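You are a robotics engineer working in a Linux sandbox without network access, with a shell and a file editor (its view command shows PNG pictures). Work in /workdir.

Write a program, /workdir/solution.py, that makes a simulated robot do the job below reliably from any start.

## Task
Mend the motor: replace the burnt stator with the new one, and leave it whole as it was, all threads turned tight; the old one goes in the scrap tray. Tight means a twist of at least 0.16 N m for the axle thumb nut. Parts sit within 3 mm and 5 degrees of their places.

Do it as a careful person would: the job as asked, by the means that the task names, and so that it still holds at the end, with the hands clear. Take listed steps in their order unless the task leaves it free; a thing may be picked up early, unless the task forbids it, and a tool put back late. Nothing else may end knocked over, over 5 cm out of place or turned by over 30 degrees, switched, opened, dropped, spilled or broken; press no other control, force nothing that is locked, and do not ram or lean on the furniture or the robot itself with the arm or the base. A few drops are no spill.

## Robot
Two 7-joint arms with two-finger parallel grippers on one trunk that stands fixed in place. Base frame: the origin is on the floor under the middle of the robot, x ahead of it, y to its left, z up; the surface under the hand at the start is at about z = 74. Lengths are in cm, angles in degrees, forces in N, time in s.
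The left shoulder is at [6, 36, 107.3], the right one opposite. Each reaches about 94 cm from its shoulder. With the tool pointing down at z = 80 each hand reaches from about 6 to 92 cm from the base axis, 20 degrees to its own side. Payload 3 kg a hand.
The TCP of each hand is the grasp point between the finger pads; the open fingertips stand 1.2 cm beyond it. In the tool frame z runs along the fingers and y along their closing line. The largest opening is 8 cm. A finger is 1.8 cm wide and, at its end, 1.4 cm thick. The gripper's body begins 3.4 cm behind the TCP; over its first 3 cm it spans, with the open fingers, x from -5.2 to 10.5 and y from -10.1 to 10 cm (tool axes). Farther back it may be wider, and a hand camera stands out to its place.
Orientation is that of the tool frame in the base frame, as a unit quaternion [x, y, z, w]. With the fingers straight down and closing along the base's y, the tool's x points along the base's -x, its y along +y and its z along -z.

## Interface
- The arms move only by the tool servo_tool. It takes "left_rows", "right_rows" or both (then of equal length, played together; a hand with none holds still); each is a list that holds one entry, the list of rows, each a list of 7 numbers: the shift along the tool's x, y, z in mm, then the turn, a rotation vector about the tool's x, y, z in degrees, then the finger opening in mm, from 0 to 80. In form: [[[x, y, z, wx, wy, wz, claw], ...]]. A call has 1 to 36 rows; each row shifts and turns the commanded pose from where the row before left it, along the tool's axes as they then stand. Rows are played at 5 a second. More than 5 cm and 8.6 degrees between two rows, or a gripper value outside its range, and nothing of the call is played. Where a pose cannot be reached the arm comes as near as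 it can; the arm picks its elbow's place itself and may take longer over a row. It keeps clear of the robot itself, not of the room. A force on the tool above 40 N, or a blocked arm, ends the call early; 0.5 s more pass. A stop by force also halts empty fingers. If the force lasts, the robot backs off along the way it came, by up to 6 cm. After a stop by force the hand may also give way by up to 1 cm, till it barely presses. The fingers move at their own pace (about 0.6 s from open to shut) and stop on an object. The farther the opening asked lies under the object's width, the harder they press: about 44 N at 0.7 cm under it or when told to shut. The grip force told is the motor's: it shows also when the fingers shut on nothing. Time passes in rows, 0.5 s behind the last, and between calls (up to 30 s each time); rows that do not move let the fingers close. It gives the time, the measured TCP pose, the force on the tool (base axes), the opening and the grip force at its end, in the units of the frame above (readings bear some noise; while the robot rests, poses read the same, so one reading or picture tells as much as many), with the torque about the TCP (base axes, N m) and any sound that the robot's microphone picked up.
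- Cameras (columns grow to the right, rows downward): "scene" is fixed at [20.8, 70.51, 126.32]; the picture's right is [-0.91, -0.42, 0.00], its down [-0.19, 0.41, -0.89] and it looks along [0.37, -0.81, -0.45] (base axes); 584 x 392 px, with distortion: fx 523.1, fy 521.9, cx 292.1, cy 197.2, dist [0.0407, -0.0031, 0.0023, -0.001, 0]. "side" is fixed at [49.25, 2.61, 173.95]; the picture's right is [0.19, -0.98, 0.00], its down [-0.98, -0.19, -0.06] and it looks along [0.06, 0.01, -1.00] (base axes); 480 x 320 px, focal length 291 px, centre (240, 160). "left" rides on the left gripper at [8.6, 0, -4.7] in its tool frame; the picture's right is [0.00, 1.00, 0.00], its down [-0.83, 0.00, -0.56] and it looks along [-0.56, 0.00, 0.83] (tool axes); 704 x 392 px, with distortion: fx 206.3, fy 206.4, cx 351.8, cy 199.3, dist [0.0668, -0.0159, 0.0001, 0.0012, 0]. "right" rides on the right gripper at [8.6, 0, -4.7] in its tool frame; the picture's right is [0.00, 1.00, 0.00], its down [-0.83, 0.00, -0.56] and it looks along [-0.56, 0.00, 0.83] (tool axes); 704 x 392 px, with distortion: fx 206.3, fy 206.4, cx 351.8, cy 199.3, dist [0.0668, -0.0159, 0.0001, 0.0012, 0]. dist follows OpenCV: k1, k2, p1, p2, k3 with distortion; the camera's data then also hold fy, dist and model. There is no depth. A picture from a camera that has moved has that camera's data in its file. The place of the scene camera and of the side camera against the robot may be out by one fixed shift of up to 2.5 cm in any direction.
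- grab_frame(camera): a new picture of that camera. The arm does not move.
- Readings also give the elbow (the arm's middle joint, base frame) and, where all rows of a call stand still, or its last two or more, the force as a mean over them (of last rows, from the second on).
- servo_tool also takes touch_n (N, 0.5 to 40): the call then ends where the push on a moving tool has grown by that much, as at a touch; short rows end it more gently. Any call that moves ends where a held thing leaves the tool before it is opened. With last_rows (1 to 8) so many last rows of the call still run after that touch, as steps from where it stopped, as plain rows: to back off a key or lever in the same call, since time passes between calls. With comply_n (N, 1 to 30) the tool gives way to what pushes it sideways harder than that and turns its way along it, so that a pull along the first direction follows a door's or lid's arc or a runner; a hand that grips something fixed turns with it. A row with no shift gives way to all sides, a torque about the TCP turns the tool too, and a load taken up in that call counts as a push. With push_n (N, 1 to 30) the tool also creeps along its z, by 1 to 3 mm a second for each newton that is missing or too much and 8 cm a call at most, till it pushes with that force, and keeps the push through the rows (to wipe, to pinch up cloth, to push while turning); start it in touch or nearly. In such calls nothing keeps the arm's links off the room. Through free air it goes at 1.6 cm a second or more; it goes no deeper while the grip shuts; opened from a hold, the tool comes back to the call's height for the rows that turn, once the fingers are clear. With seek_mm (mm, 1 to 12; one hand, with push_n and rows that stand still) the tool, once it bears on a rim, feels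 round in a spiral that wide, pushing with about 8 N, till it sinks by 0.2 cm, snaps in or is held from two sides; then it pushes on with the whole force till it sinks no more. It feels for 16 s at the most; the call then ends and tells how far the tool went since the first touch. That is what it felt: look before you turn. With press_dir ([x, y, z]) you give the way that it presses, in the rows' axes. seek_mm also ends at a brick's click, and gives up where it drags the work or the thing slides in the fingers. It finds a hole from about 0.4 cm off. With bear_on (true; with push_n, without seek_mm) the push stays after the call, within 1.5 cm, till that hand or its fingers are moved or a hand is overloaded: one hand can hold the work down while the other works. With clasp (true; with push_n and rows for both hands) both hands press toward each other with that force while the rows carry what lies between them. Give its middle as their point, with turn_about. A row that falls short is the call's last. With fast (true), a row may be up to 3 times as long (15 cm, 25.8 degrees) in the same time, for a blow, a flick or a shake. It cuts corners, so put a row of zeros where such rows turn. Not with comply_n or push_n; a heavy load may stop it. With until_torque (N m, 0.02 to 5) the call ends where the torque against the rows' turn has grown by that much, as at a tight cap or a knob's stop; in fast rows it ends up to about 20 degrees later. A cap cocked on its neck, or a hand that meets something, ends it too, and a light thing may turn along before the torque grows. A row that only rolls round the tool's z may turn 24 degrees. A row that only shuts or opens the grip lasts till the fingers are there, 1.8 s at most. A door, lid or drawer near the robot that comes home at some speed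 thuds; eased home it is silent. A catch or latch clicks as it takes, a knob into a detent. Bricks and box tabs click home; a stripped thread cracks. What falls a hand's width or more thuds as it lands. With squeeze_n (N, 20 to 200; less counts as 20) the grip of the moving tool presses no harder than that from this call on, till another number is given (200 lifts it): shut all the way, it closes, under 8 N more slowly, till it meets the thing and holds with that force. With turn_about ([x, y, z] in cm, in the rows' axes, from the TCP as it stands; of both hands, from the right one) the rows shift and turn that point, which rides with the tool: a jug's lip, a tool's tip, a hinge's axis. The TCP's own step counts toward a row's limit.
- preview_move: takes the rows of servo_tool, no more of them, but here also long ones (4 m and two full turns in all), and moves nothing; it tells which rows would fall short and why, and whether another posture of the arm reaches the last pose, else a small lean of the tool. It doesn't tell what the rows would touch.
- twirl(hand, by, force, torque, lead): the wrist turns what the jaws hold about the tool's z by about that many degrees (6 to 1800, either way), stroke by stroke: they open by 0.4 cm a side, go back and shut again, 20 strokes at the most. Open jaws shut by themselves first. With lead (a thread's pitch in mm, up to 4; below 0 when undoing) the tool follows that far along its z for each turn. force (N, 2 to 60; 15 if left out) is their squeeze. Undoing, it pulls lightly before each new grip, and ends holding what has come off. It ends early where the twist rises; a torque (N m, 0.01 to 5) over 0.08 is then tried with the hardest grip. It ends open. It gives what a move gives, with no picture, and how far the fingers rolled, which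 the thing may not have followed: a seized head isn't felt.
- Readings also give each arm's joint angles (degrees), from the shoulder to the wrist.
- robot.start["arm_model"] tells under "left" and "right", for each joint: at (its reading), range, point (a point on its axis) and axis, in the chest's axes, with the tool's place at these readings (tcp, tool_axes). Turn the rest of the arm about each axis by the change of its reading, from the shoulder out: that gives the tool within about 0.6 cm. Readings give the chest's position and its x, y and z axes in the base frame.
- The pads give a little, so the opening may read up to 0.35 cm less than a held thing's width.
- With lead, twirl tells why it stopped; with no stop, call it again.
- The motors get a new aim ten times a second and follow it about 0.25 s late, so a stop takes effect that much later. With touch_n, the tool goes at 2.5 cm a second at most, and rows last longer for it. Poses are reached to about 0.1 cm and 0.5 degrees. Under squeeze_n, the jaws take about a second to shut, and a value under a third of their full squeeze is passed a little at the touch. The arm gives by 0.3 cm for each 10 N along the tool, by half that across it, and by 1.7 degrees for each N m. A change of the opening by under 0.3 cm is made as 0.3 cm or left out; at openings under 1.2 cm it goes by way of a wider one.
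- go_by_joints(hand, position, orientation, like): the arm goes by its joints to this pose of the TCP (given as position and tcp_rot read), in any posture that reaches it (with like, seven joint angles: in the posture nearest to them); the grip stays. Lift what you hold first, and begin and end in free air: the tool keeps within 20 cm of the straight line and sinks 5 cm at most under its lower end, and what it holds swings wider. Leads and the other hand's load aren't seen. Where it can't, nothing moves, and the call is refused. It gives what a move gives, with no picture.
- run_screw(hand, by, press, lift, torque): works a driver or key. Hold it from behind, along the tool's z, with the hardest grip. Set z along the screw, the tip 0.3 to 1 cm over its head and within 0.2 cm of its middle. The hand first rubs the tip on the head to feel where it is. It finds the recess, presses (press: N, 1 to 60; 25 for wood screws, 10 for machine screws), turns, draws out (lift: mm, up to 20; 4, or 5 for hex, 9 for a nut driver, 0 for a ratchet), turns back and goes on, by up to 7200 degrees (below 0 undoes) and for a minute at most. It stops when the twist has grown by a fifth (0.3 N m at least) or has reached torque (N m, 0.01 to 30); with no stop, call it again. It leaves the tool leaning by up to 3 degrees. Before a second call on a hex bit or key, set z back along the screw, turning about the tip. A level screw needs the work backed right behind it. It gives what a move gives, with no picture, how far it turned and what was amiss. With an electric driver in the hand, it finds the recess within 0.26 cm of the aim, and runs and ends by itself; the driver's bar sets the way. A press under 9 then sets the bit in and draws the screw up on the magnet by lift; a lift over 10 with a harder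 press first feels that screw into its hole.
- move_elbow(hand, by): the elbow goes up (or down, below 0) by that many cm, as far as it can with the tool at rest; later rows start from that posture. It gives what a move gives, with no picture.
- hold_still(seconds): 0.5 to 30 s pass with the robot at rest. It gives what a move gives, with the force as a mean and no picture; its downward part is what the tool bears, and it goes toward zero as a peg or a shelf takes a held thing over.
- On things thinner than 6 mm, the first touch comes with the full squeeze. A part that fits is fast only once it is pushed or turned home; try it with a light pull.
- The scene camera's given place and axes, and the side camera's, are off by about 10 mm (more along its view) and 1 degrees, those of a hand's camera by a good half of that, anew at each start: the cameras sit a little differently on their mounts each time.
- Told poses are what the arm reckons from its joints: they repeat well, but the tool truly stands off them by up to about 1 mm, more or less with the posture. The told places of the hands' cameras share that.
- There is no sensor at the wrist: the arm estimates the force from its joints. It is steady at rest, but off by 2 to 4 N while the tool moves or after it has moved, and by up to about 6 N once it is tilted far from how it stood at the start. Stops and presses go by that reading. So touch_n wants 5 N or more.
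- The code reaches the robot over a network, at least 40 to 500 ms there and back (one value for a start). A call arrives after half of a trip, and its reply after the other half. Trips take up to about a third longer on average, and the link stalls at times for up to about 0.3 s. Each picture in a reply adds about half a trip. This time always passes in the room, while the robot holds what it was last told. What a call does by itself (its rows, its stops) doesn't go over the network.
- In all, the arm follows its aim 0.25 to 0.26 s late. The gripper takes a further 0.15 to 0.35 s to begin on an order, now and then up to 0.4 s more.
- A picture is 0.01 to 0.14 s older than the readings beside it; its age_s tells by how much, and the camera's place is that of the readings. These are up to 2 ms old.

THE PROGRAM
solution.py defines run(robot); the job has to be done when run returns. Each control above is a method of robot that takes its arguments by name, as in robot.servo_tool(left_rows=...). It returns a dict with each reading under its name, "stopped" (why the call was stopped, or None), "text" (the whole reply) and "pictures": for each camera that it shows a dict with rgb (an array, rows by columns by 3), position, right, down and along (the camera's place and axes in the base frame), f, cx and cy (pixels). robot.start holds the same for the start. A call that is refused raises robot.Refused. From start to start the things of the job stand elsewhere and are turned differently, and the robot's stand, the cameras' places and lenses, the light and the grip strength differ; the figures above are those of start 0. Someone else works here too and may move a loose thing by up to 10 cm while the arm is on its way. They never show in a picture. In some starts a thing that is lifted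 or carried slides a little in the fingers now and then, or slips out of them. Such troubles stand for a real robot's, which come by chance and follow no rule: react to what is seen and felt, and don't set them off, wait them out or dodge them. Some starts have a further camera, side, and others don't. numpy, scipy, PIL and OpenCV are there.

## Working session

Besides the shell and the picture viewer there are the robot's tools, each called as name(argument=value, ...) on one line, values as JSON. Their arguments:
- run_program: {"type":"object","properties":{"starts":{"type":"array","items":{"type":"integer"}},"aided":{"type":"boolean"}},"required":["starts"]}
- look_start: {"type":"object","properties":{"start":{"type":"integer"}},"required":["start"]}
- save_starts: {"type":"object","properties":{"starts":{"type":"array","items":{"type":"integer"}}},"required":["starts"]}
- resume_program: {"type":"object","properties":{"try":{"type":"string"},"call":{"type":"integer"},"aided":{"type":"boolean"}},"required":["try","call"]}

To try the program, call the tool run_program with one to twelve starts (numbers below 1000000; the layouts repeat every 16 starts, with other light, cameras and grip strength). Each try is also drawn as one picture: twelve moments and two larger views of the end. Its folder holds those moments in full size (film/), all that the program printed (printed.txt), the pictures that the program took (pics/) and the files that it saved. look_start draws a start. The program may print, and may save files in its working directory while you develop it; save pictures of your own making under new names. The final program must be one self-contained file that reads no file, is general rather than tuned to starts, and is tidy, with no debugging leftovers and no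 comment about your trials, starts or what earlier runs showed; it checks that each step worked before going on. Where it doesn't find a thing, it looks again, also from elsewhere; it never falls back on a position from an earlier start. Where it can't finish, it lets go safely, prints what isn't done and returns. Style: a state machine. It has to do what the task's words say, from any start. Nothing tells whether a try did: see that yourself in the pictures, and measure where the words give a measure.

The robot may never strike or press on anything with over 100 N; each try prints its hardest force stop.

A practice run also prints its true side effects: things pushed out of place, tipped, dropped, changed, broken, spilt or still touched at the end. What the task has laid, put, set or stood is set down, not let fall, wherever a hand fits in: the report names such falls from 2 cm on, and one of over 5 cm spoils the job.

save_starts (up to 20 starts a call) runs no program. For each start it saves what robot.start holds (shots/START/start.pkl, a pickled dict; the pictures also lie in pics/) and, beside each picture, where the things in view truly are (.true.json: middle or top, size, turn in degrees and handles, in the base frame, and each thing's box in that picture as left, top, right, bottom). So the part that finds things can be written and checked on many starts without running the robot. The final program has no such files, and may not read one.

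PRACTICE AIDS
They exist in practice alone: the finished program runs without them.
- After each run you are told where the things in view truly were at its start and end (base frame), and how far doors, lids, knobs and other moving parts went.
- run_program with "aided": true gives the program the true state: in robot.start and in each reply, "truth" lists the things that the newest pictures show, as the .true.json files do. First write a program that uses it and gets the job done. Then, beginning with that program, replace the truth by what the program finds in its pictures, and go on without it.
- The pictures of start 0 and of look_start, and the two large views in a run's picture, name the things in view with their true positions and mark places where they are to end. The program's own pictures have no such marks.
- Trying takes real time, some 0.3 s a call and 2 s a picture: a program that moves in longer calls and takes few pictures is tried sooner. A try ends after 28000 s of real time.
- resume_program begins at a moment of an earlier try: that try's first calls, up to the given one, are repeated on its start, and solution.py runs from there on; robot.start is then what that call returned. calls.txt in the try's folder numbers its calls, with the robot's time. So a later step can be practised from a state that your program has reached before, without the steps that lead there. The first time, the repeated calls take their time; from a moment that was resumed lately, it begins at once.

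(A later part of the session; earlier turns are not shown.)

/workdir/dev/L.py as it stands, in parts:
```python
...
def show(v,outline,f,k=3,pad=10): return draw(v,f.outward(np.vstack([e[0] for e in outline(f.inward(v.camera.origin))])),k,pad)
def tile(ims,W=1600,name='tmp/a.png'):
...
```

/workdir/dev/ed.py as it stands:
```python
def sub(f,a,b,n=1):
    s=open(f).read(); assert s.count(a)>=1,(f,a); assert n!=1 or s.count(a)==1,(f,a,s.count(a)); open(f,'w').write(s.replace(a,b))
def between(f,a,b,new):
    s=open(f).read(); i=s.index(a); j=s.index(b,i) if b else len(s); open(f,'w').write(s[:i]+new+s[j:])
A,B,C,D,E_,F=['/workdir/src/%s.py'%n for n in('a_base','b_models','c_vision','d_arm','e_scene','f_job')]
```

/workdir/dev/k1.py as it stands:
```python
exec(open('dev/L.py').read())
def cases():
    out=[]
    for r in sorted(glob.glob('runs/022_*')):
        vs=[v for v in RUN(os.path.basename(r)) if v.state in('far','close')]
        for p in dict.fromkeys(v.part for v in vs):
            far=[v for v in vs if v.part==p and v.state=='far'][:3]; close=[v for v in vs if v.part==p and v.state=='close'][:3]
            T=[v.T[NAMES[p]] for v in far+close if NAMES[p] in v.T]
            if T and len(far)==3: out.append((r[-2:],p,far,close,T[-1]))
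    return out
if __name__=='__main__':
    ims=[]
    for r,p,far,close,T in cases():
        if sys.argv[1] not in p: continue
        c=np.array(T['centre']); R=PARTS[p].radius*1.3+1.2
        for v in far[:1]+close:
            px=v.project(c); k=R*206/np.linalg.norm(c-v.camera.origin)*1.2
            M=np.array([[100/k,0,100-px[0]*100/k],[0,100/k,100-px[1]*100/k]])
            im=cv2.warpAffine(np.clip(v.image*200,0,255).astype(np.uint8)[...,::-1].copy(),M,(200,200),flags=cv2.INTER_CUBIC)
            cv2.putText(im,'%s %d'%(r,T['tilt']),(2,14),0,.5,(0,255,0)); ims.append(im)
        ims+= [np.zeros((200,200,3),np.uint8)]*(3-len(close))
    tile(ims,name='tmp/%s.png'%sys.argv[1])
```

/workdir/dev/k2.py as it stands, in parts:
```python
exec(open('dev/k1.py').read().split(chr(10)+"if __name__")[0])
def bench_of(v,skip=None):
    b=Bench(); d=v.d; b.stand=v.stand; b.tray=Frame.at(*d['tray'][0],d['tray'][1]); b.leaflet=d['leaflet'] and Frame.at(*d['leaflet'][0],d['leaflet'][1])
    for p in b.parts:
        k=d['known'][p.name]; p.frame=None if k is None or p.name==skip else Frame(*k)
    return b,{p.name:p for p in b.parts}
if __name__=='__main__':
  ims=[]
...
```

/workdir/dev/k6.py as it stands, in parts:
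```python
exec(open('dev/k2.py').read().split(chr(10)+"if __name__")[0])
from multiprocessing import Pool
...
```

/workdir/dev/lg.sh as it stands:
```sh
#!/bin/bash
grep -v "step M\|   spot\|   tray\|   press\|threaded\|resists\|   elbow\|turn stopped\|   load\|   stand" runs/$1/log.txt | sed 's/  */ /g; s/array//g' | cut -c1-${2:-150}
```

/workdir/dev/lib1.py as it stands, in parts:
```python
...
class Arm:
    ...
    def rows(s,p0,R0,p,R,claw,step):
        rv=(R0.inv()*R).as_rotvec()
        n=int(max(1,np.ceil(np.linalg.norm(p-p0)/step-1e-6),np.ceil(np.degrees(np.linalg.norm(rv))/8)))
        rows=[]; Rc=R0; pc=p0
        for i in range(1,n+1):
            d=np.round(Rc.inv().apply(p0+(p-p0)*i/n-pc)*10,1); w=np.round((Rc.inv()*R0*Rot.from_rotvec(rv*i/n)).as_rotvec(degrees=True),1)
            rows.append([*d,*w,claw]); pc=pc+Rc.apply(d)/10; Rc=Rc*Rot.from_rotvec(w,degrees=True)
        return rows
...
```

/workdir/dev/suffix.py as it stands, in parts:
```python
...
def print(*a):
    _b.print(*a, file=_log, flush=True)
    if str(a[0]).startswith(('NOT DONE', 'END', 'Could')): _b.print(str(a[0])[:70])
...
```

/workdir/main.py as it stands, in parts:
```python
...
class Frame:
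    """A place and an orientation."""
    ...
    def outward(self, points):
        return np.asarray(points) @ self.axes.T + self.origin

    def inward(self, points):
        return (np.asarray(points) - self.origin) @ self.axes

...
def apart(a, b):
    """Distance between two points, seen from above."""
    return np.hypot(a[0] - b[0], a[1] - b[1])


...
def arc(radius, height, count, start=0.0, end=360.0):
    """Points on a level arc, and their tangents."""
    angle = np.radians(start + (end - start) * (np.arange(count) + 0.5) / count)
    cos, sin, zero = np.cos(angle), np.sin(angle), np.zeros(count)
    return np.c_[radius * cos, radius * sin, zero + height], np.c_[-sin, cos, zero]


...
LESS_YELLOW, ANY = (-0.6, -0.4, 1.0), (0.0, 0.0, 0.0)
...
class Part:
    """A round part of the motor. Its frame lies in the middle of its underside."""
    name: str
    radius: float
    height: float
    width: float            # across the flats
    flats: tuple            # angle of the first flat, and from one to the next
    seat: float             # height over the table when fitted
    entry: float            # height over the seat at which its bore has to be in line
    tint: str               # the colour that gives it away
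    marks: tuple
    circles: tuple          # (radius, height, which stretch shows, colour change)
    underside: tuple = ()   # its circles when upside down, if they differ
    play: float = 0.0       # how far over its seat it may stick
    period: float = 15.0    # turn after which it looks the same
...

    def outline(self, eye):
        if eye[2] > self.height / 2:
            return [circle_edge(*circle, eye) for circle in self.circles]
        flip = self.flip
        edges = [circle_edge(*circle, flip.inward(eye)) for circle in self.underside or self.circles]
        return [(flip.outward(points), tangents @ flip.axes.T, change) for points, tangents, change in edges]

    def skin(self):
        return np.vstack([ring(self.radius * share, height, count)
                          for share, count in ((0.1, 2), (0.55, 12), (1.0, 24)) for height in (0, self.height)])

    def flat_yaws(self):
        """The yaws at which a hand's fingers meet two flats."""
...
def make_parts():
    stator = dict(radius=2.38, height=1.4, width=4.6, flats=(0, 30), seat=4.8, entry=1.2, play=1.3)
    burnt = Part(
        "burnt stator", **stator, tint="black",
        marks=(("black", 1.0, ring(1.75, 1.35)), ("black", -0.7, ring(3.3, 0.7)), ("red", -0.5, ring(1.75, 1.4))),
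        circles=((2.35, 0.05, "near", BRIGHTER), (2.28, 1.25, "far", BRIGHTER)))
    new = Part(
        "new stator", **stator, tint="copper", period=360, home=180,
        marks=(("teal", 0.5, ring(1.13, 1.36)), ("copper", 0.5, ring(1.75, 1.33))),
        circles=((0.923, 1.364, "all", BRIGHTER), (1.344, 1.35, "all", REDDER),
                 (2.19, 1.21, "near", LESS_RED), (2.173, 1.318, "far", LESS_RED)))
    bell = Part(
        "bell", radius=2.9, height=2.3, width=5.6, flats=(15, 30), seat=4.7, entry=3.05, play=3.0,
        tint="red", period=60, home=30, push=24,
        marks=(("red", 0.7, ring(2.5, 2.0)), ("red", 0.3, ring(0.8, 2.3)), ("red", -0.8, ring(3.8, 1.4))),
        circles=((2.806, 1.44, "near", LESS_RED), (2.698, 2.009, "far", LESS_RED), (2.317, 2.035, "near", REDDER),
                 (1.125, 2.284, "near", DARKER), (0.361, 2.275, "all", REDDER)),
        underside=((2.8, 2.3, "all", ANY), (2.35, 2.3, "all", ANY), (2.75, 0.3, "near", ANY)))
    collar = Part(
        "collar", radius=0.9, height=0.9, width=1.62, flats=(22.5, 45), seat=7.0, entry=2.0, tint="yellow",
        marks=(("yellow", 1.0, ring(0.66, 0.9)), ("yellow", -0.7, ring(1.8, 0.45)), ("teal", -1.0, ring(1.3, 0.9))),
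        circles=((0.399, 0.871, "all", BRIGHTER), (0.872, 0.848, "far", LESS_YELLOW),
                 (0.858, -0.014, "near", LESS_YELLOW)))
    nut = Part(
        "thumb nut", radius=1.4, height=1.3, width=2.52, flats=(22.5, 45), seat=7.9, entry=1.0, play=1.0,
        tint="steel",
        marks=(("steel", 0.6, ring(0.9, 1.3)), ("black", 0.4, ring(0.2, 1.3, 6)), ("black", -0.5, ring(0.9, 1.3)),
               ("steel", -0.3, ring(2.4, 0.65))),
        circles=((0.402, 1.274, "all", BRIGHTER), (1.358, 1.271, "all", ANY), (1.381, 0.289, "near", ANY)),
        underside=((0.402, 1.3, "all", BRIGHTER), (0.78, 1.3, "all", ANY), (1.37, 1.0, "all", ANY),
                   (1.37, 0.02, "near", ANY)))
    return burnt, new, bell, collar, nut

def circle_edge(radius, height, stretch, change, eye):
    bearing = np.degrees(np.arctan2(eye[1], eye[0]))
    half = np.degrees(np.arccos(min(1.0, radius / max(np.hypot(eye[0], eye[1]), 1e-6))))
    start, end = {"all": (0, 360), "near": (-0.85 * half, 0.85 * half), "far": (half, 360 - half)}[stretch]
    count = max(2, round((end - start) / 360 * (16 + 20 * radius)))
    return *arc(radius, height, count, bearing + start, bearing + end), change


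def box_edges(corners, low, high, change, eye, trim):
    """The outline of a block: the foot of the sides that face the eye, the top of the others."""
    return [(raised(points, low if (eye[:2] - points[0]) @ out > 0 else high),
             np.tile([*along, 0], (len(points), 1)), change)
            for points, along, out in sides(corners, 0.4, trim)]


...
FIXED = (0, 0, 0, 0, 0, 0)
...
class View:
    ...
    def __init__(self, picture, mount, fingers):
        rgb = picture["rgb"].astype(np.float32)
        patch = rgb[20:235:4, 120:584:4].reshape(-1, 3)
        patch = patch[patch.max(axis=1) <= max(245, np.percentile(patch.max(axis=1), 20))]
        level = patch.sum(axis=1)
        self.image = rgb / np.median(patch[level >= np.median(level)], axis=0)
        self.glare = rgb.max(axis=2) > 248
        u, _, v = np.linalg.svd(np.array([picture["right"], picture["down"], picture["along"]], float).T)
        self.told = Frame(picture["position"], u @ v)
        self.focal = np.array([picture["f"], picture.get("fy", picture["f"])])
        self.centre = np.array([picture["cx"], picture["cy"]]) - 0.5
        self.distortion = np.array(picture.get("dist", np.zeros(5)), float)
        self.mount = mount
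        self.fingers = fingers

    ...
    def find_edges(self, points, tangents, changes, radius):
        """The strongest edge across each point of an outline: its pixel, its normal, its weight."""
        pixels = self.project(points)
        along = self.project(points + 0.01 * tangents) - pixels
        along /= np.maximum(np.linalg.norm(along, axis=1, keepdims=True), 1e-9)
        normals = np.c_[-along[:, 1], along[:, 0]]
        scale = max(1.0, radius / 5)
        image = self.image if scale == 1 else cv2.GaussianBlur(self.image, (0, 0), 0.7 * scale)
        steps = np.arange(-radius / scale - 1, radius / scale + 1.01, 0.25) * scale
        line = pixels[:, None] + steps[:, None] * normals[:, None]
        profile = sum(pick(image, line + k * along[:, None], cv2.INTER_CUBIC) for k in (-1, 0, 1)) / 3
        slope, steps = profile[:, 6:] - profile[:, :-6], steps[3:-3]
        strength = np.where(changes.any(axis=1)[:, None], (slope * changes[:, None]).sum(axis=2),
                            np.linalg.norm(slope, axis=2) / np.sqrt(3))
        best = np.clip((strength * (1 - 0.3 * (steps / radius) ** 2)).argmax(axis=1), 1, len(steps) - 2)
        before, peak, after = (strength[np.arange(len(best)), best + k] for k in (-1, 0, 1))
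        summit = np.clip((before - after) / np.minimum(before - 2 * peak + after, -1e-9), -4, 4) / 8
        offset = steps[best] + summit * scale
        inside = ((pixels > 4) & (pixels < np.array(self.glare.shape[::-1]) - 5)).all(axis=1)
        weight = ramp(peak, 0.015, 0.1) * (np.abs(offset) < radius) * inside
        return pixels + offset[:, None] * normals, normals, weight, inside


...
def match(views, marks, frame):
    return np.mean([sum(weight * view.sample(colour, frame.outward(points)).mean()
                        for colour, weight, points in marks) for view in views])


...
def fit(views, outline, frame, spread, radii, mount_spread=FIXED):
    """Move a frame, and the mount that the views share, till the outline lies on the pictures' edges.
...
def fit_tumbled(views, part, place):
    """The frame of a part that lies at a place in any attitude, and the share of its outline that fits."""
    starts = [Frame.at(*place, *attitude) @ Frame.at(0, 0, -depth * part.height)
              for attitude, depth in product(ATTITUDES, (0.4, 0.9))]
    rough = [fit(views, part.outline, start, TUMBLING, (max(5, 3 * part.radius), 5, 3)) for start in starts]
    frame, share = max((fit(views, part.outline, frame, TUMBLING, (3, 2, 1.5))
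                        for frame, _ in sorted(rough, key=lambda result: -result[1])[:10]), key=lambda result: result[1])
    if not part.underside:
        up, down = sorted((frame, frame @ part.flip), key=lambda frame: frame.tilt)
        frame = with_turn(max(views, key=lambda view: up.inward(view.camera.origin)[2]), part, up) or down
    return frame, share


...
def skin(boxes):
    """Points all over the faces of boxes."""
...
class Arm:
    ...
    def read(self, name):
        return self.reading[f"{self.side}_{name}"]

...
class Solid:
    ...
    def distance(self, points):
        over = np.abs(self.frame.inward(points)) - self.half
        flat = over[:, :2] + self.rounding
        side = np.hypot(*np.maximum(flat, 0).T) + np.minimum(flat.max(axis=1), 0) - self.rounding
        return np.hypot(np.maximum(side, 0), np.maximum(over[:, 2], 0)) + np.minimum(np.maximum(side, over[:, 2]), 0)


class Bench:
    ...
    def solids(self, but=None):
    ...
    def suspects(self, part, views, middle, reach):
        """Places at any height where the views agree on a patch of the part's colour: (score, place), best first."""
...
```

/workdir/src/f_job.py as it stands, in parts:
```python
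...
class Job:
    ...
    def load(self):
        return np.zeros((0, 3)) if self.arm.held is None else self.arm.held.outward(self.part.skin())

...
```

```bash
cd /workdir; cat > dev/k7.py <<'E'
exec(open('dev/k2.py').read().split(chr(10)+"if __name__")[0])
import re
def idcases(pattern,limit=14):
    out=[]
    for r in sorted(glob.glob('runs/'+pattern)):
        files=sorted(glob.glob(r+'/v*.pkl'),key=lambda f:int(f.split('/v')[-1][:-4])); nums=[int(f.split('/v')[-1][:-4]) for f in files]; neg=[]
        for l in open(r+'/log.txt'):
            m=re.match(r'\s*identify v(\d+) (.*) at \[(.*?)\] -> (.*) T (.*)',l)
            if not m: continue
            n=int(m[1]); at=np.array(m[3].split(),float); T=eval(m[5]); i=nums.index(n)
            fs=[f for f in files[i-2:i+1] if apart(pickle.load(open(f,'rb'))['p'],at)<3 and pickle.load(open(f,'rb'))['p'][2]<at[2]+12.5]
            pos=T is not None and apart(T[0],at)<2.6
            key=(m[2],pos,tuple(np.round(at/1.0)))
            if key in neg or not fs: continue
            neg.append(key)
            if pos or sum(not k[1] for k in neg)<=limit: out.append((r[5:],n,m[2],at,fs,T,pos))
    return out
if __name__=='__main__':
    out=idcases('023_*')
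    for r,p,far,close,T in cases():
        if close: out.append(('022_'+r,0,p,np.array(T['centre'])+(.1,-.1,.3),[v.path for v in close],(T['centre'][:2],0,0,T['tilt']),True))
    pickle.dump(out,open('tmp/id.pkl','wb')); print(len(out),sum(o[-1] for o in out))
E
python3 dev/k7.py
cat > dev/k8.py <<'E'
exec(open('dev/k2.py').read().split(chr(10)+"if __name__")[0])
from multiprocessing import Pool
cv2.setNumThreads(1)
C=pickle.load(open('tmp/id.pkl','rb'))
def one(c):
    r,n,p,at,fs,T,pos=c; vs=[RV(f) for f in fs]; b,P=bench_of(vs[0],p); part=P[p]
    sus=[s for s in b.suspects(part,vs,at,1.5) if abs(s[1][2]-at[2])<2]
    col,mid=sus[0] if sus else (0,at)
    f,sh=fit_tumbled(vs,part,mid)
    return col,mid,f.origin,f.axes,sh
if __name__=='__main__':
    pickle.dump(Pool(2).map(one,C),open('tmp/idfit.pkl','wb'))
E
time OMP_NUM_THREADS=1 python3 dev/k8.py
cat > dev/k9.py <<'E'
exec(open('dev/k2.py').read().split(chr(10)+"if __name__")[0])
C=pickle.load(open('tmp/id.pkl','rb')); R=pickle.load(open('tmp/idfit.pkl','rb')); ims=[]; rows=[]
for (r,n,p,at,fs,T,pos),(col,mid,o,ax,sh) in zip(C,R):
    vs=[RV(f) for f in fs]; b,P=bench_of(vs[0],p); part=P[p]; f=Frame(o,ax)
    pts=f.outward(part.skin()); gap=min(pts[:,2].min()-b.table,*(s.distance(pts).min() for s in b.solids(but=part)))
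    each=[fit([v],part.outline,f,FIXED,(1.5,))[1] for v in vs]
    chance=np.mean([fit(vs,part.outline,Frame(o+d,ax),FIXED,(1.5,))[1] for d in .25*np.array([(1,1,0),(-1,1,0),(1,-1,0),(-1,-1,0)])])
    rows.append((p,pos,'%s %4d %-12s %s T%3s n%d col %.2f sh %.2f min %.2f chance %.2f gap %5.2f tilt %3.0f h %.1f'%(r[-2:],n,p,'POS' if pos else 'neg',T[3] if pos else '',len(vs),col,sh,min(each),chance,gap,f.tilt,pts[:,2].mean()-b.table),sh))
    if pos and sh<.62 or (not pos and sh>.58): 
        for v in vs: ims.append(cv2.putText(cv2.resize(show(v,part.outline,f,4),(170,170)),'%s %d %s'%(r[-2:],n,'P' if pos else 'n'),(2,14),0,.5,(0,0,255)))
for p,pos,s,sh in sorted(rows):
    if (pos and sh<.8) or (not pos and sh>.45): print(s)
tile(ims[:54],1530)
E
python3 dev/k9.py
```

```text
132 75
19  232 bell         neg T    n2 col 0.38 sh 0.49 min 0.17 chance 0.28 gap -0.14 tilt  87 h 3.6
19  283 bell         neg T    n2 col 0.00 sh 0.46 min 0.17 chance 0.18 gap  0.71 tilt  58 h 10.1
19  315 bell         neg T    n3 col 0.56 sh 0.48 min 0.12 chance 0.22 gap -0.64 tilt 102 h 2.4
19  341 bell         neg T    n2 col 0.55 sh 0.49 min 0.19 chance 0.35 gap -0.68 tilt 104 h 2.4
19  345 bell         neg T    n2 col 0.41 sh 0.56 min 0.28 chance 0.32 gap -0.26 tilt  88 h 4.1
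19  369 bell         neg T    n2 col 0.60 sh 0.47 min 0.35 chance 0.34 gap -0.23 tilt 105 h 3.6
19  142 bell         POS T180 n3 col 0.59 sh 0.65 min 0.57 chance 0.39 gap -0.11 tilt 177 h 1.2
19  188 bell         POS T 90 n3 col 0.33 sh 0.44 min 0.39 chance 0.27 gap -0.99 tilt  93 h 2.0
19  222 bell         POS T 90 n3 col 0.28 sh 0.53 min 0.36 chance 0.19 gap -0.04 tilt  92 h 2.9
19  278 bell         POS T 90 n3 col 0.27 sh 0.44 min 0.12 chance 0.21 gap -2.70 tilt  89 h 0.2
19  472 bell         POS T 90 n3 col 0.24 sh 0.55 min 0.32 chance 0.22 gap -0.11 tilt  93 h 2.8
19  667 bell         POS T 90 n3 col 0.21 sh 0.40 min 0.09 chance 0.14 gap -0.47 tilt  92 h 2.5
19 1381 bell         POS T 90 n3 col 0.27 sh 0.61 min 0.35 chance 0.22 gap -0.11 tilt  93 h 2.8
19 1394 bell         POS T 90 n3 col 0.00 sh 0.33 min 0.04 chance 0.24 gap -1.86 tilt  62 h 1.2
19 1501 bell         POS T 90 n3 col 0.35 sh 0.63 min 0.52 chance 0.21 gap -0.10 tilt  90 h 2.8
19 1508 bell         POS T 90 n3 col 0.34 sh 0.43 min 0.28 chance 0.25 gap -1.32 tilt  95 h 1.7
19 1759 bell         POS T 90 n3 col 0.28 sh 0.49 min 0.35 chance 0.19 gap  0.43 tilt  89 h 3.4
19 1771 bell         POS T 90 n3 col 0.26 sh 0.45 min 0.28 chance 0.24 gap -2.57 tilt  88 h 0.3
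19 2476 bell         POS T 90 n3 col 0.32 sh 0.50 min 0.31 chance 0.20 gap -0.73 tilt  92 h 2.2
23    0 bell         POS T 40 n3 col 0.65 sh 0.76 min 0.62 chance 0.15 gap -0.48 tilt  41 h 3.5
34 1004 bell         POS T180 n3 col 0.62 sh 0.62 min 0.50 chance 0.38 gap -0.07 tilt 178 h 1.2
34 1030 bell         POS T 90 n3 col 0.51 sh 0.35 min 0.33 chance 0.27 gap  0.32 tilt  95 h 3.3
34 1037 bell         POS T 90 n3 col 0.43 sh 0.75 min 0.65 chance 0.22 gap -0.00 tilt  90 h 2.9
36    0 bell         POS T180 n3 col 0.58 sh 0.63 min 0.60 chance 0.42 gap -0.14 tilt 177 h 1.2
41    0 bell         POS T  0 n3 col 0.77 sh 0.80 min 0.78 chance 0.19 gap -0.17 tilt   1 h 6.0
23    0 burnt stator POS T  0 n3 col 0.95 sh 0.71 min 0.66 chance 0.36 gap -0.32 tilt   7 h 0.7
34 1090 burnt stator POS T 29 n3 col 0.71 sh 0.47 min 0.31 chance 0.19 gap -0.41 tilt  26 h 5.6
34 1097 burnt stator POS T 29 n3 col 0.67 sh 0.60 min 0.57 chance 0.16 gap -0.01 tilt  27 h 5.7
36    0 burnt stator POS T 21 n3 col 0.60 sh 0.59 min 0.52 chance 0.20 gap -0.55 tilt  24 h 4.7
16    0 collar       POS T146 n3 col 0.89 sh 0.69 min 0.59 chance 0.20 gap -0.79 tilt  38 h 7.1
19    0 collar       POS T  1 n3 col 0.92 sh 0.74 min 0.60 chance 0.19 gap -0.26 tilt   3 h 7.2
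33    0 collar       POS T  1 n3 col 0.96 sh 0.78 min 0.71 chance 0.18 gap -0.24 tilt   1 h 7.2
34    0 collar       POS T112 n3 col 0.90 sh 0.76 min 0.51 chance 0.27 gap -0.64 tilt  70 h 7.4
16  123 thumb nut    neg T    n2 col 0.57 sh 0.56 min 0.55 chance 0.26 gap -1.01 tilt  85 h 4.4
30  329 thumb nut    neg T    n2 col 0.61 sh 0.58 min 0.49 chance 0.26 gap -1.09 tilt 123 h 4.4
30  348 thumb nut    neg T    n3 col 0.60 sh 0.60 min 0.40 chance 0.13 gap -1.15 tilt  93 h 4.2
30  389 thumb nut    neg T    n2 col 0.33 sh 0.54 min 0.34 chance 0.27 gap -0.30 tilt  91 h 1.2
30  398 thumb nut    neg T    n3 col 0.31 sh 0.56 min 0.52 chance 0.34 gap -0.28 tilt  89 h 1.8
30  412 thumb nut    neg T    n3 col 0.39 sh 0.51 min 0.28 chance 0.19 gap -0.67 tilt  54 h 4.8
30  424 thumb nut    neg T    n2 col 0.53 sh 0.66 min 0.56 chance 0.22 gap -1.01 tilt  78 h 4.5
30  443 thumb nut    neg T    n3 col 0.64 sh 0.55 min 0.34 chance 0.26 gap -1.15 tilt 122 h 4.3
30  500 thumb nut    neg T    n3 col 0.33 sh 0.46 min 0.21 chance 0.27 gap -0.19 tilt  95 h 7.4
30  511 thumb nut    neg T    n2 col 0.57 sh 0.61 min 0.40 chance 0.34 gap -1.06 tilt 124 h 4.4
30  528 thumb nut    neg T    n3 col 0.60 sh 0.55 min 0.36 chance 0.17 gap -1.18 tilt  93 h 4.2
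30  537 thumb nut    neg T    n3 col 0.32 sh 0.72 min 0.51 chance 0.22 gap -0.30 tilt  85 h 1.3
30  564 thumb nut    neg T    n2 col 0.34 sh 0.63 min 0.49 chance 0.26 gap -0.34 tilt  62 h 1.3
34  176 thumb nut    neg T    n3 col 0.42 sh 0.46 min 0.26 chance 0.21 gap -1.12 tilt  54 h 4.0
34  190 thumb nut    neg T    n2 col 0.66 sh 0.62 min 0.51 chance 0.19 gap -1.01 tilt  97 h 4.4
34  208 thumb nut    neg T    n3 col 0.65 sh 0.54 min 0.38 chance 0.27 gap -1.24 tilt  86 h 4.1
34  215 thumb nut    neg T    n3 col 0.34 sh 0.51 min 0.27 chance 0.24 gap -0.73 tilt  62 h 0.8
34  236 thumb nut    neg T    n3 col 0.47 sh 0.47 min 0.24 chance 0.11 gap -0.64 tilt  54 h 4.9
34  241 thumb nut    neg T    n2 col 0.61 sh 0.54 min 0.36 chance 0.15 gap -1.01 tilt  53 h 4.5
34  257 thumb nut    neg T    n3 col 0.72 sh 0.51 min 0.40 chance 0.19 gap -1.13 tilt  96 h 4.3
34  275 thumb nut    neg T    n3 col 0.71 sh 0.50 min 0.33 chance 0.18 gap -1.28 tilt  54 h 4.1
36  125 thumb nut    neg T    n2 col 0.65 sh 0.56 min 0.45 chance 0.24 gap -1.05 tilt  94 h 4.4
36  145 thumb nut    neg T    n3 col 0.66 sh 0.55 min 0.36 chance 0.34 gap -0.63 tilt  93 h 4.8
36  220 thumb nut    neg T    n2 col 0.38 sh 0.64 min 0.51 chance 0.27 gap -0.73 tilt  88 h 0.7
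36  245 thumb nut    neg T    n2 col 0.31 sh 0.64 min 0.44 chance 0.17 gap -0.31 tilt  86 h 1.4
36  250 thumb nut    neg T    n3 col 0.37 sh 0.59 min 0.42 chance 0.37 gap  0.79 tilt  94 h 8.1
36  359 thumb nut    neg T    n3 col 0.75 sh 0.51 min 0.31 chance 0.22 gap -1.21 tilt  83 h 4.3
36  467 thumb nut    neg T    n2 col 0.41 sh 0.59 min 0.42 chance 0.29 gap -0.31 tilt  91 h 1.2
36  472 thumb nut    neg T    n2 col 0.00 sh 0.57 min 0.53 chance 0.33 gap -0.69 tilt  46 h 1.9
36  487 thumb nut    neg T    n2 col 0.48 sh 0.54 min 0.37 chance 0.22 gap -0.97 tilt 123 h 4.5
36  492 thumb nut    neg T    n2 col 0.46 sh 0.58 min 0.40 chance 0.18 gap -1.08 tilt 117 h 4.5
36  503 thumb nut    neg T    n2 col 0.00 sh 0.49 min 0.29 chance 0.16 gap -1.26 tilt  53 h 1.4
36  508 thumb nut    neg T    n3 col 0.56 sh 0.62 min 0.54 chance 0.28 gap -0.96 tilt  82 h 4.5
16    0 thumb nut    POS T 90 n3 col 0.53 sh 0.73 min 0.68 chance 0.36 gap -0.16 tilt  89 h 1.2
16  130 thumb nut    POS T 90 n3 col 0.54 sh 0.73 min 0.70 chance 0.33 gap -0.10 tilt  89 h 1.3
30  668 thumb nut    POS T 90 n2 col 0.55 sh 0.69 min 0.60 chance 0.33 gap -0.19 tilt  92 h 1.2
31    0 thumb nut    POS T 30 n3 col 0.84 sh 0.70 min 0.61 chance 0.23 gap -0.32 tilt  33 h 7.7
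34    0 thumb nut    POS T 90 n3 col 0.52 sh 0.73 min 0.63 chance 0.28 gap -0.17 tilt  89 h 1.2
34  103 thumb nut    POS T 24 n3 col 0.81 sh 0.74 min 0.69 chance 0.23 gap -0.21 tilt  23 h 7.7
34  928 thumb nut    POS T 90 n3 col 0.49 sh 0.78 min 0.73 chance 0.27 gap -0.13 tilt  91 h 1.3
36    0 thumb nut    POS T154 n3 col 0.87 sh 0.75 min 0.63 chance 0.30 gap -0.08 tilt 154 h 1.1
real	2m31.491s
user	4m55.721s
sys	0m2.862s
```

View /workdir/tmp/a.png

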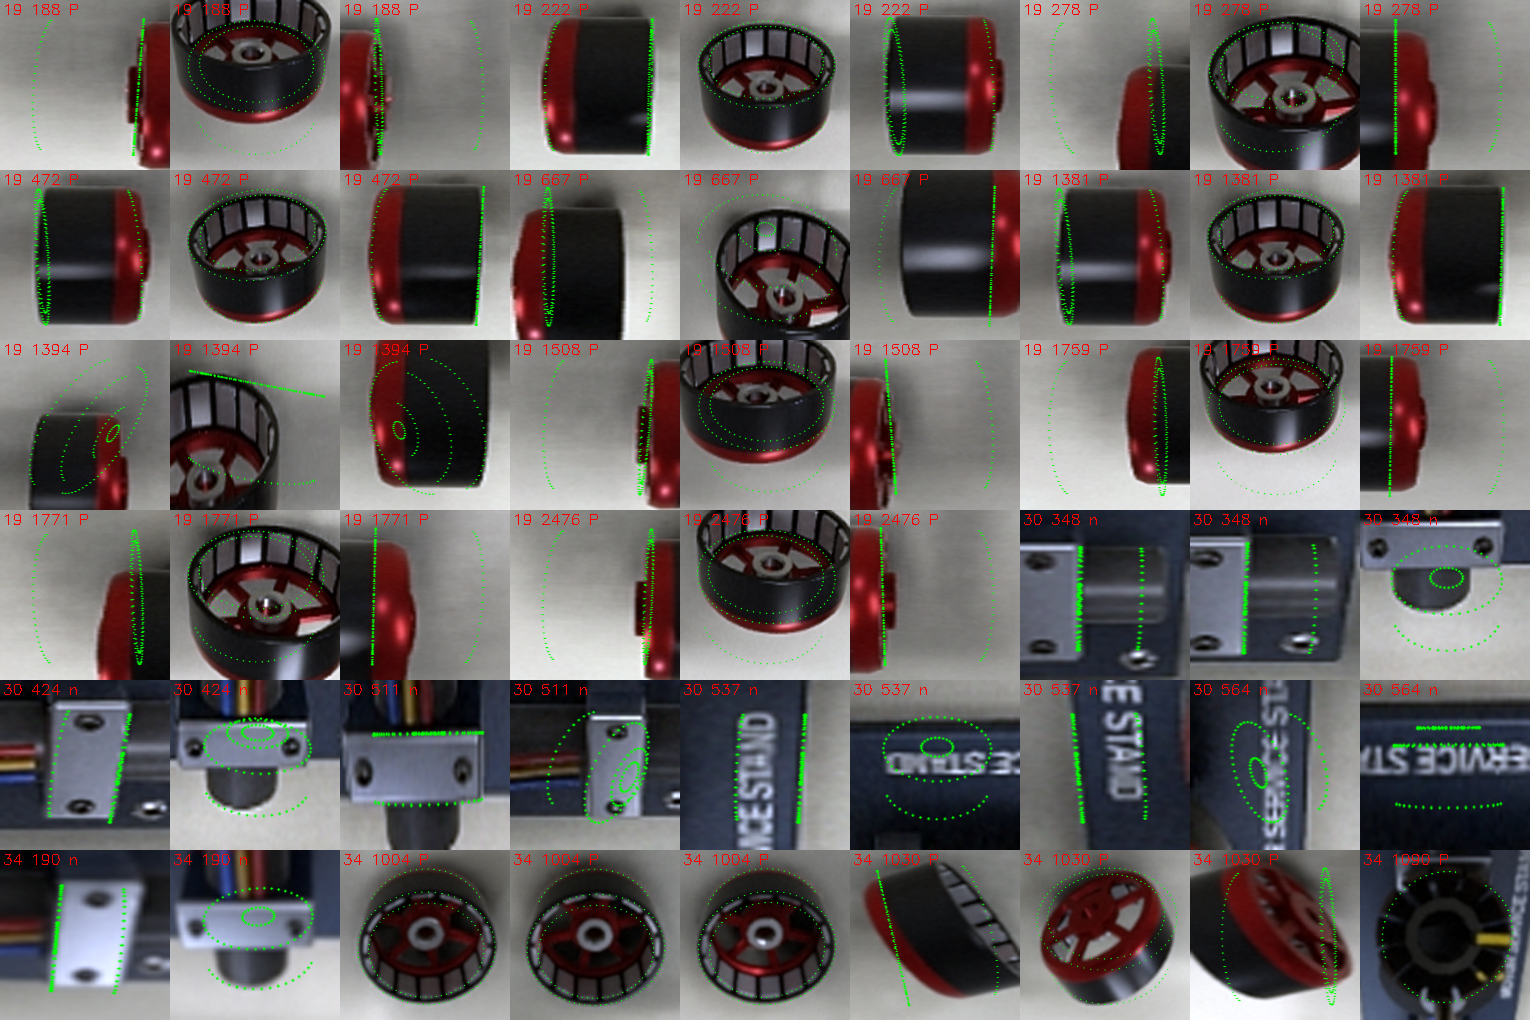

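```bash
cd /workdir; python3 - <<'E'
exec(open('dev/ed.py').read())
between(B,'    def outline(self, eye):','    def skin(self):','''    def outline(self, eye):
        """The edges that show from an eye: over the part, under it or beside it."""
        rise = (eye[2] - self.height / 2) / np.linalg.norm(eye)
        if rise > 0.25:
            return [circle_edge(*circle, eye) for circle in self.circles]
        if rise < -0.25:
            flip = self.flip
            edges = [circle_edge(*circle, flip.inward(eye)) for circle in self.underside or self.circles]
            return [(flip.outward(points), tangents @ flip.axes.T, change) for points, tangents, change in edges]
        return wall_edges(0.97 * self.radius, *self.wall, eye)

''')
sub(B,'''def box_edges(''','''def wall_edges(radius, low, high, eye):
    """The outline of a drum that is seen from the side."""
    bearing = np.degrees(np.arctan2(eye[1], eye[0]))
    half = np.degrees(np.arccos(min(1.0, radius / np.hypot(eye[0], eye[1]))))
    flanks = np.vstack([arc(radius, height, 2, bearing - 2 * half, bearing + 2 * half)[0]
                        for height in np.arange(low + 0.1, high, 0.1)])
    return [(flanks, np.tile([0, 0, 1.0], (len(flanks), 1)), ANY),
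            *(circle_edge(radius, height, "near", ANY, eye) for height in (low, high))]


def box_edges(''')
sub(B,'''    width: float            # across the flats
''','''    wall: tuple             # heights between which it has its full radius
    width: float            # across the flats
''')
sub(B,'height=1.4, width','height=1.4, wall=(0.1, 1.3), width')
sub(B,'height=2.3, width','height=2.3, wall=(0.0, 2.0), width')
sub(B,'height=0.9, width','height=0.9, wall=(0.0, 0.87), width')
sub(B,'height=1.3, width','height=1.3, wall=(0.3, 1.28), width')
sub(C,'''        image = self.image if scale == 1 else cv2.GaussianBlur(self.image, (0, 0), 0.7 * scale)
''','''        if scale not in self.blurred:
            self.blurred[scale] = cv2.GaussianBlur(self.image, (0, 0), 0.7 * scale)
        image = self.blurred[scale]
''')
sub(C,'''        self.glare = rgb''','''        self.blurred = {1.0: self.image}
        self.glare = rgb''')
sub(C,'(max(5, 3 * part.radius), 5, 3))','radii)')
sub(C,'''    rough = [fit(''','''    radii = (25, 16, 9, 5, 3) if part.radius > 2 else (6, 5, 3)
    rough = [fit(''')
E
time OMP_NUM_THREADS=1 python3 dev/k8.py; python3 dev/k9.py | sed 's/thumb nut   /nut/'
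```

```text
19  142 bell         POS T180 n3 col 0.59 sh 0.69 min 0.61 chance 0.39 gap -0.12 tilt 177 h 1.2
19  188 bell         POS T 90 n3 col 0.33 sh 0.75 min 0.62 chance 0.24 gap -0.04 tilt  91 h 2.9
19  278 bell         POS T 90 n3 col 0.27 sh 0.78 min 0.69 chance 0.25 gap -0.05 tilt  91 h 2.9
19  667 bell         POS T 90 n3 col 0.21 sh 0.77 min 0.70 chance 0.24 gap -0.06 tilt  90 h 2.8
19 1394 bell         POS T 90 n3 col 0.00 sh 0.34 min 0.26 chance 0.23 gap -1.71 tilt  80 h 1.3
19 1501 bell         POS T 90 n3 col 0.35 sh 0.72 min 0.59 chance 0.26 gap -0.00 tilt  91 h 2.9
19 1771 bell         POS T 90 n3 col 0.26 sh 0.79 min 0.67 chance 0.26 gap -0.02 tilt  91 h 2.9
19 2476 bell         POS T 90 n3 col 0.32 sh 0.78 min 0.69 chance 0.25 gap -0.04 tilt  90 h 2.9
23    0 bell         POS T 40 n3 col 0.65 sh 0.77 min 0.72 chance 0.18 gap -0.45 tilt  41 h 3.5
34 1004 bell         POS T180 n3 col 0.62 sh 0.63 min 0.54 chance 0.37 gap -0.09 tilt 178 h 1.2
34 1030 bell         POS T 90 n3 col 0.51 sh 0.80 min 0.71 chance 0.14 gap  0.01 tilt  90 h 2.9
36    0 bell         POS T180 n3 col 0.58 sh 0.67 min 0.60 chance 0.40 gap -0.15 tilt 177 h 1.1
23    0 burnt stator POS T  0 n3 col 0.95 sh 0.59 min 0.59 chance 0.29 gap -0.18 tilt   1 h 0.6
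34 1090 burnt stator POS T 29 n3 col 0.71 sh 0.49 min 0.41 chance 0.21 gap  0.20 tilt  38 h 6.2
34 1097 burnt stator POS T 29 n3 col 0.67 sh 0.49 min 0.46 chance 0.25 gap  0.10 tilt  38 h 6.1
36    0 burnt stator POS T 21 n3 col 0.60 sh 0.58 min 0.52 chance 0.20 gap -0.47 tilt  24 h 4.7
16    0 collar       POS T146 n3 col 0.89 sh 0.68 min 0.56 chance 0.20 gap -0.79 tilt  37 h 7.1
19    0 collar       POS T  1 n3 col 0.92 sh 0.76 min 0.58 chance 0.19 gap -0.26 tilt   3 h 7.2
33    0 collar       POS T  1 n3 col 0.96 sh 0.78 min 0.71 chance 0.19 gap -0.24 tilt   1 h 7.2
34    0 collar       POS T112 n3 col 0.90 sh 0.80 min 0.68 chance 0.30 gap -0.61 tilt  69 h 7.4
16  123 nut neg T    n2 col 0.57 sh 0.58 min 0.54 chance 0.28 gap -1.09 tilt  81 h 4.3
30  329 nut neg T    n2 col 0.61 sh 0.57 min 0.51 chance 0.26 gap -1.13 tilt 121 h 4.4
30  348 nut neg T    n3 col 0.60 sh 0.56 min 0.54 chance 0.30 gap -1.08 tilt  79 h 4.3
30  389 nut neg T    n2 col 0.33 sh 0.65 min 0.62 chance 0.22 gap -0.29 tilt  89 h 1.2
30  398 nut neg T    n3 col 0.31 sh 0.59 min 0.41 chance 0.26 gap -0.77 tilt  86 h 0.7
30  424 nut neg T    n2 col 0.53 sh 0.59 min 0.56 chance 0.24 gap -1.15 tilt  75 h 4.3
30  443 nut neg T    n3 col 0.64 sh 0.50 min 0.43 chance 0.33 gap -1.19 tilt  62 h 4.0
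30  466 nut neg T    n3 col 0.30 sh 0.48 min 0.40 chance 0.26 gap -1.10 tilt  80 h 4.3
30  500 nut neg T    n3 col 0.33 sh 0.45 min 0.31 chance 0.26 gap -0.17 tilt  97 h 7.4
30  511 nut neg T    n2 col 0.57 sh 0.61 min 0.54 chance 0.32 gap -1.23 tilt  78 h 4.1
30  528 nut neg T    n3 col 0.60 sh 0.52 min 0.38 chance 0.23 gap -1.29 tilt  78 h 3.9
30  537 nut neg T    n3 col 0.32 sh 0.70 min 0.57 chance 0.30 gap -0.32 tilt  87 h 1.3
30  564 nut neg T    n2 col 0.34 sh 0.57 min 0.52 chance 0.29 gap -0.33 tilt  67 h 1.2
34  190 nut neg T    n2 col 0.66 sh 0.59 min 0.49 chance 0.28 gap -0.96 tilt  76 h 4.5
34  208 nut neg T    n3 col 0.65 sh 0.55 min 0.52 chance 0.29 gap -1.21 tilt  80 h 4.1
34  215 nut neg T    n3 col 0.34 sh 0.49 min 0.40 chance 0.19 gap -0.32 tilt  88 h 1.3
34  241 nut neg T    n2 col 0.61 sh 0.54 min 0.32 chance 0.22 gap -1.03 tilt  53 h 4.4
34  257 nut neg T    n3 col 0.72 sh 0.53 min 0.40 chance 0.25 gap -1.14 tilt 100 h 4.3
34  275 nut neg T    n3 col 0.71 sh 0.53 min 0.37 chance 0.29 gap -1.24 tilt  58 h 4.1
36  125 nut neg T    n2 col 0.65 sh 0.59 min 0.52 chance 0.28 gap -1.14 tilt  81 h 4.1
36  145 nut neg T    n3 col 0.66 sh 0.51 min 0.36 chance 0.28 gap -1.12 tilt  64 h 4.1
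36  220 nut neg T    n2 col 0.38 sh 0.55 min 0.52 chance 0.25 gap -0.76 tilt  87 h 0.7
36  245 nut neg T    n2 col 0.31 sh 0.59 min 0.43 chance 0.21 gap -0.30 tilt  87 h 1.3
36  250 nut neg T    n3 col 0.37 sh 0.46 min 0.41 chance 0.25 gap  0.32 tilt  91 h 7.6
36  359 nut neg T    n3 col 0.75 sh 0.47 min 0.38 chance 0.30 gap -0.52 tilt 127 h 4.7
36  467 nut neg T    n2 col 0.41 sh 0.59 min 0.43 chance 0.42 gap -0.33 tilt  93 h 1.5
36  472 nut neg T    n2 col 0.00 sh 0.58 min 0.46 chance 0.30 gap -0.69 tilt  97 h 2.0
36  487 nut neg T    n2 col 0.48 sh 0.52 min 0.35 chance 0.21 gap -0.71 tilt 126 h 4.8
36  492 nut neg T    n2 col 0.46 sh 0.54 min 0.33 chance 0.18 gap -1.19 tilt  63 h 4.3
36  508 nut neg T    n3 col 0.56 sh 0.58 min 0.39 chance 0.26 gap -1.28 tilt  59 h 4.2
16    0 nut POS T 90 n3 col 0.53 sh 0.71 min 0.60 chance 0.34 gap -0.16 tilt  90 h 1.2
16  130 nut POS T 90 n3 col 0.54 sh 0.77 min 0.73 chance 0.35 gap -0.15 tilt  91 h 1.3
31    0 nut POS T 30 n3 col 0.84 sh 0.71 min 0.62 chance 0.22 gap -0.32 tilt  33 h 7.7
34    0 nut POS T 90 n3 col 0.52 sh 0.74 min 0.60 chance 0.30 gap -0.18 tilt  89 h 1.2
34  103 nut POS T 24 n3 col 0.81 sh 0.73 min 0.69 chance 0.23 gap -0.21 tilt  23 h 7.7
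36    0 nut POS T154 n3 col 0.87 sh 0.77 min 0.65 chance 0.30 gap -0.09 tilt 154 h 1.1
real	2m22.063s
user	4m37.096s
sys	0m2.630s
```

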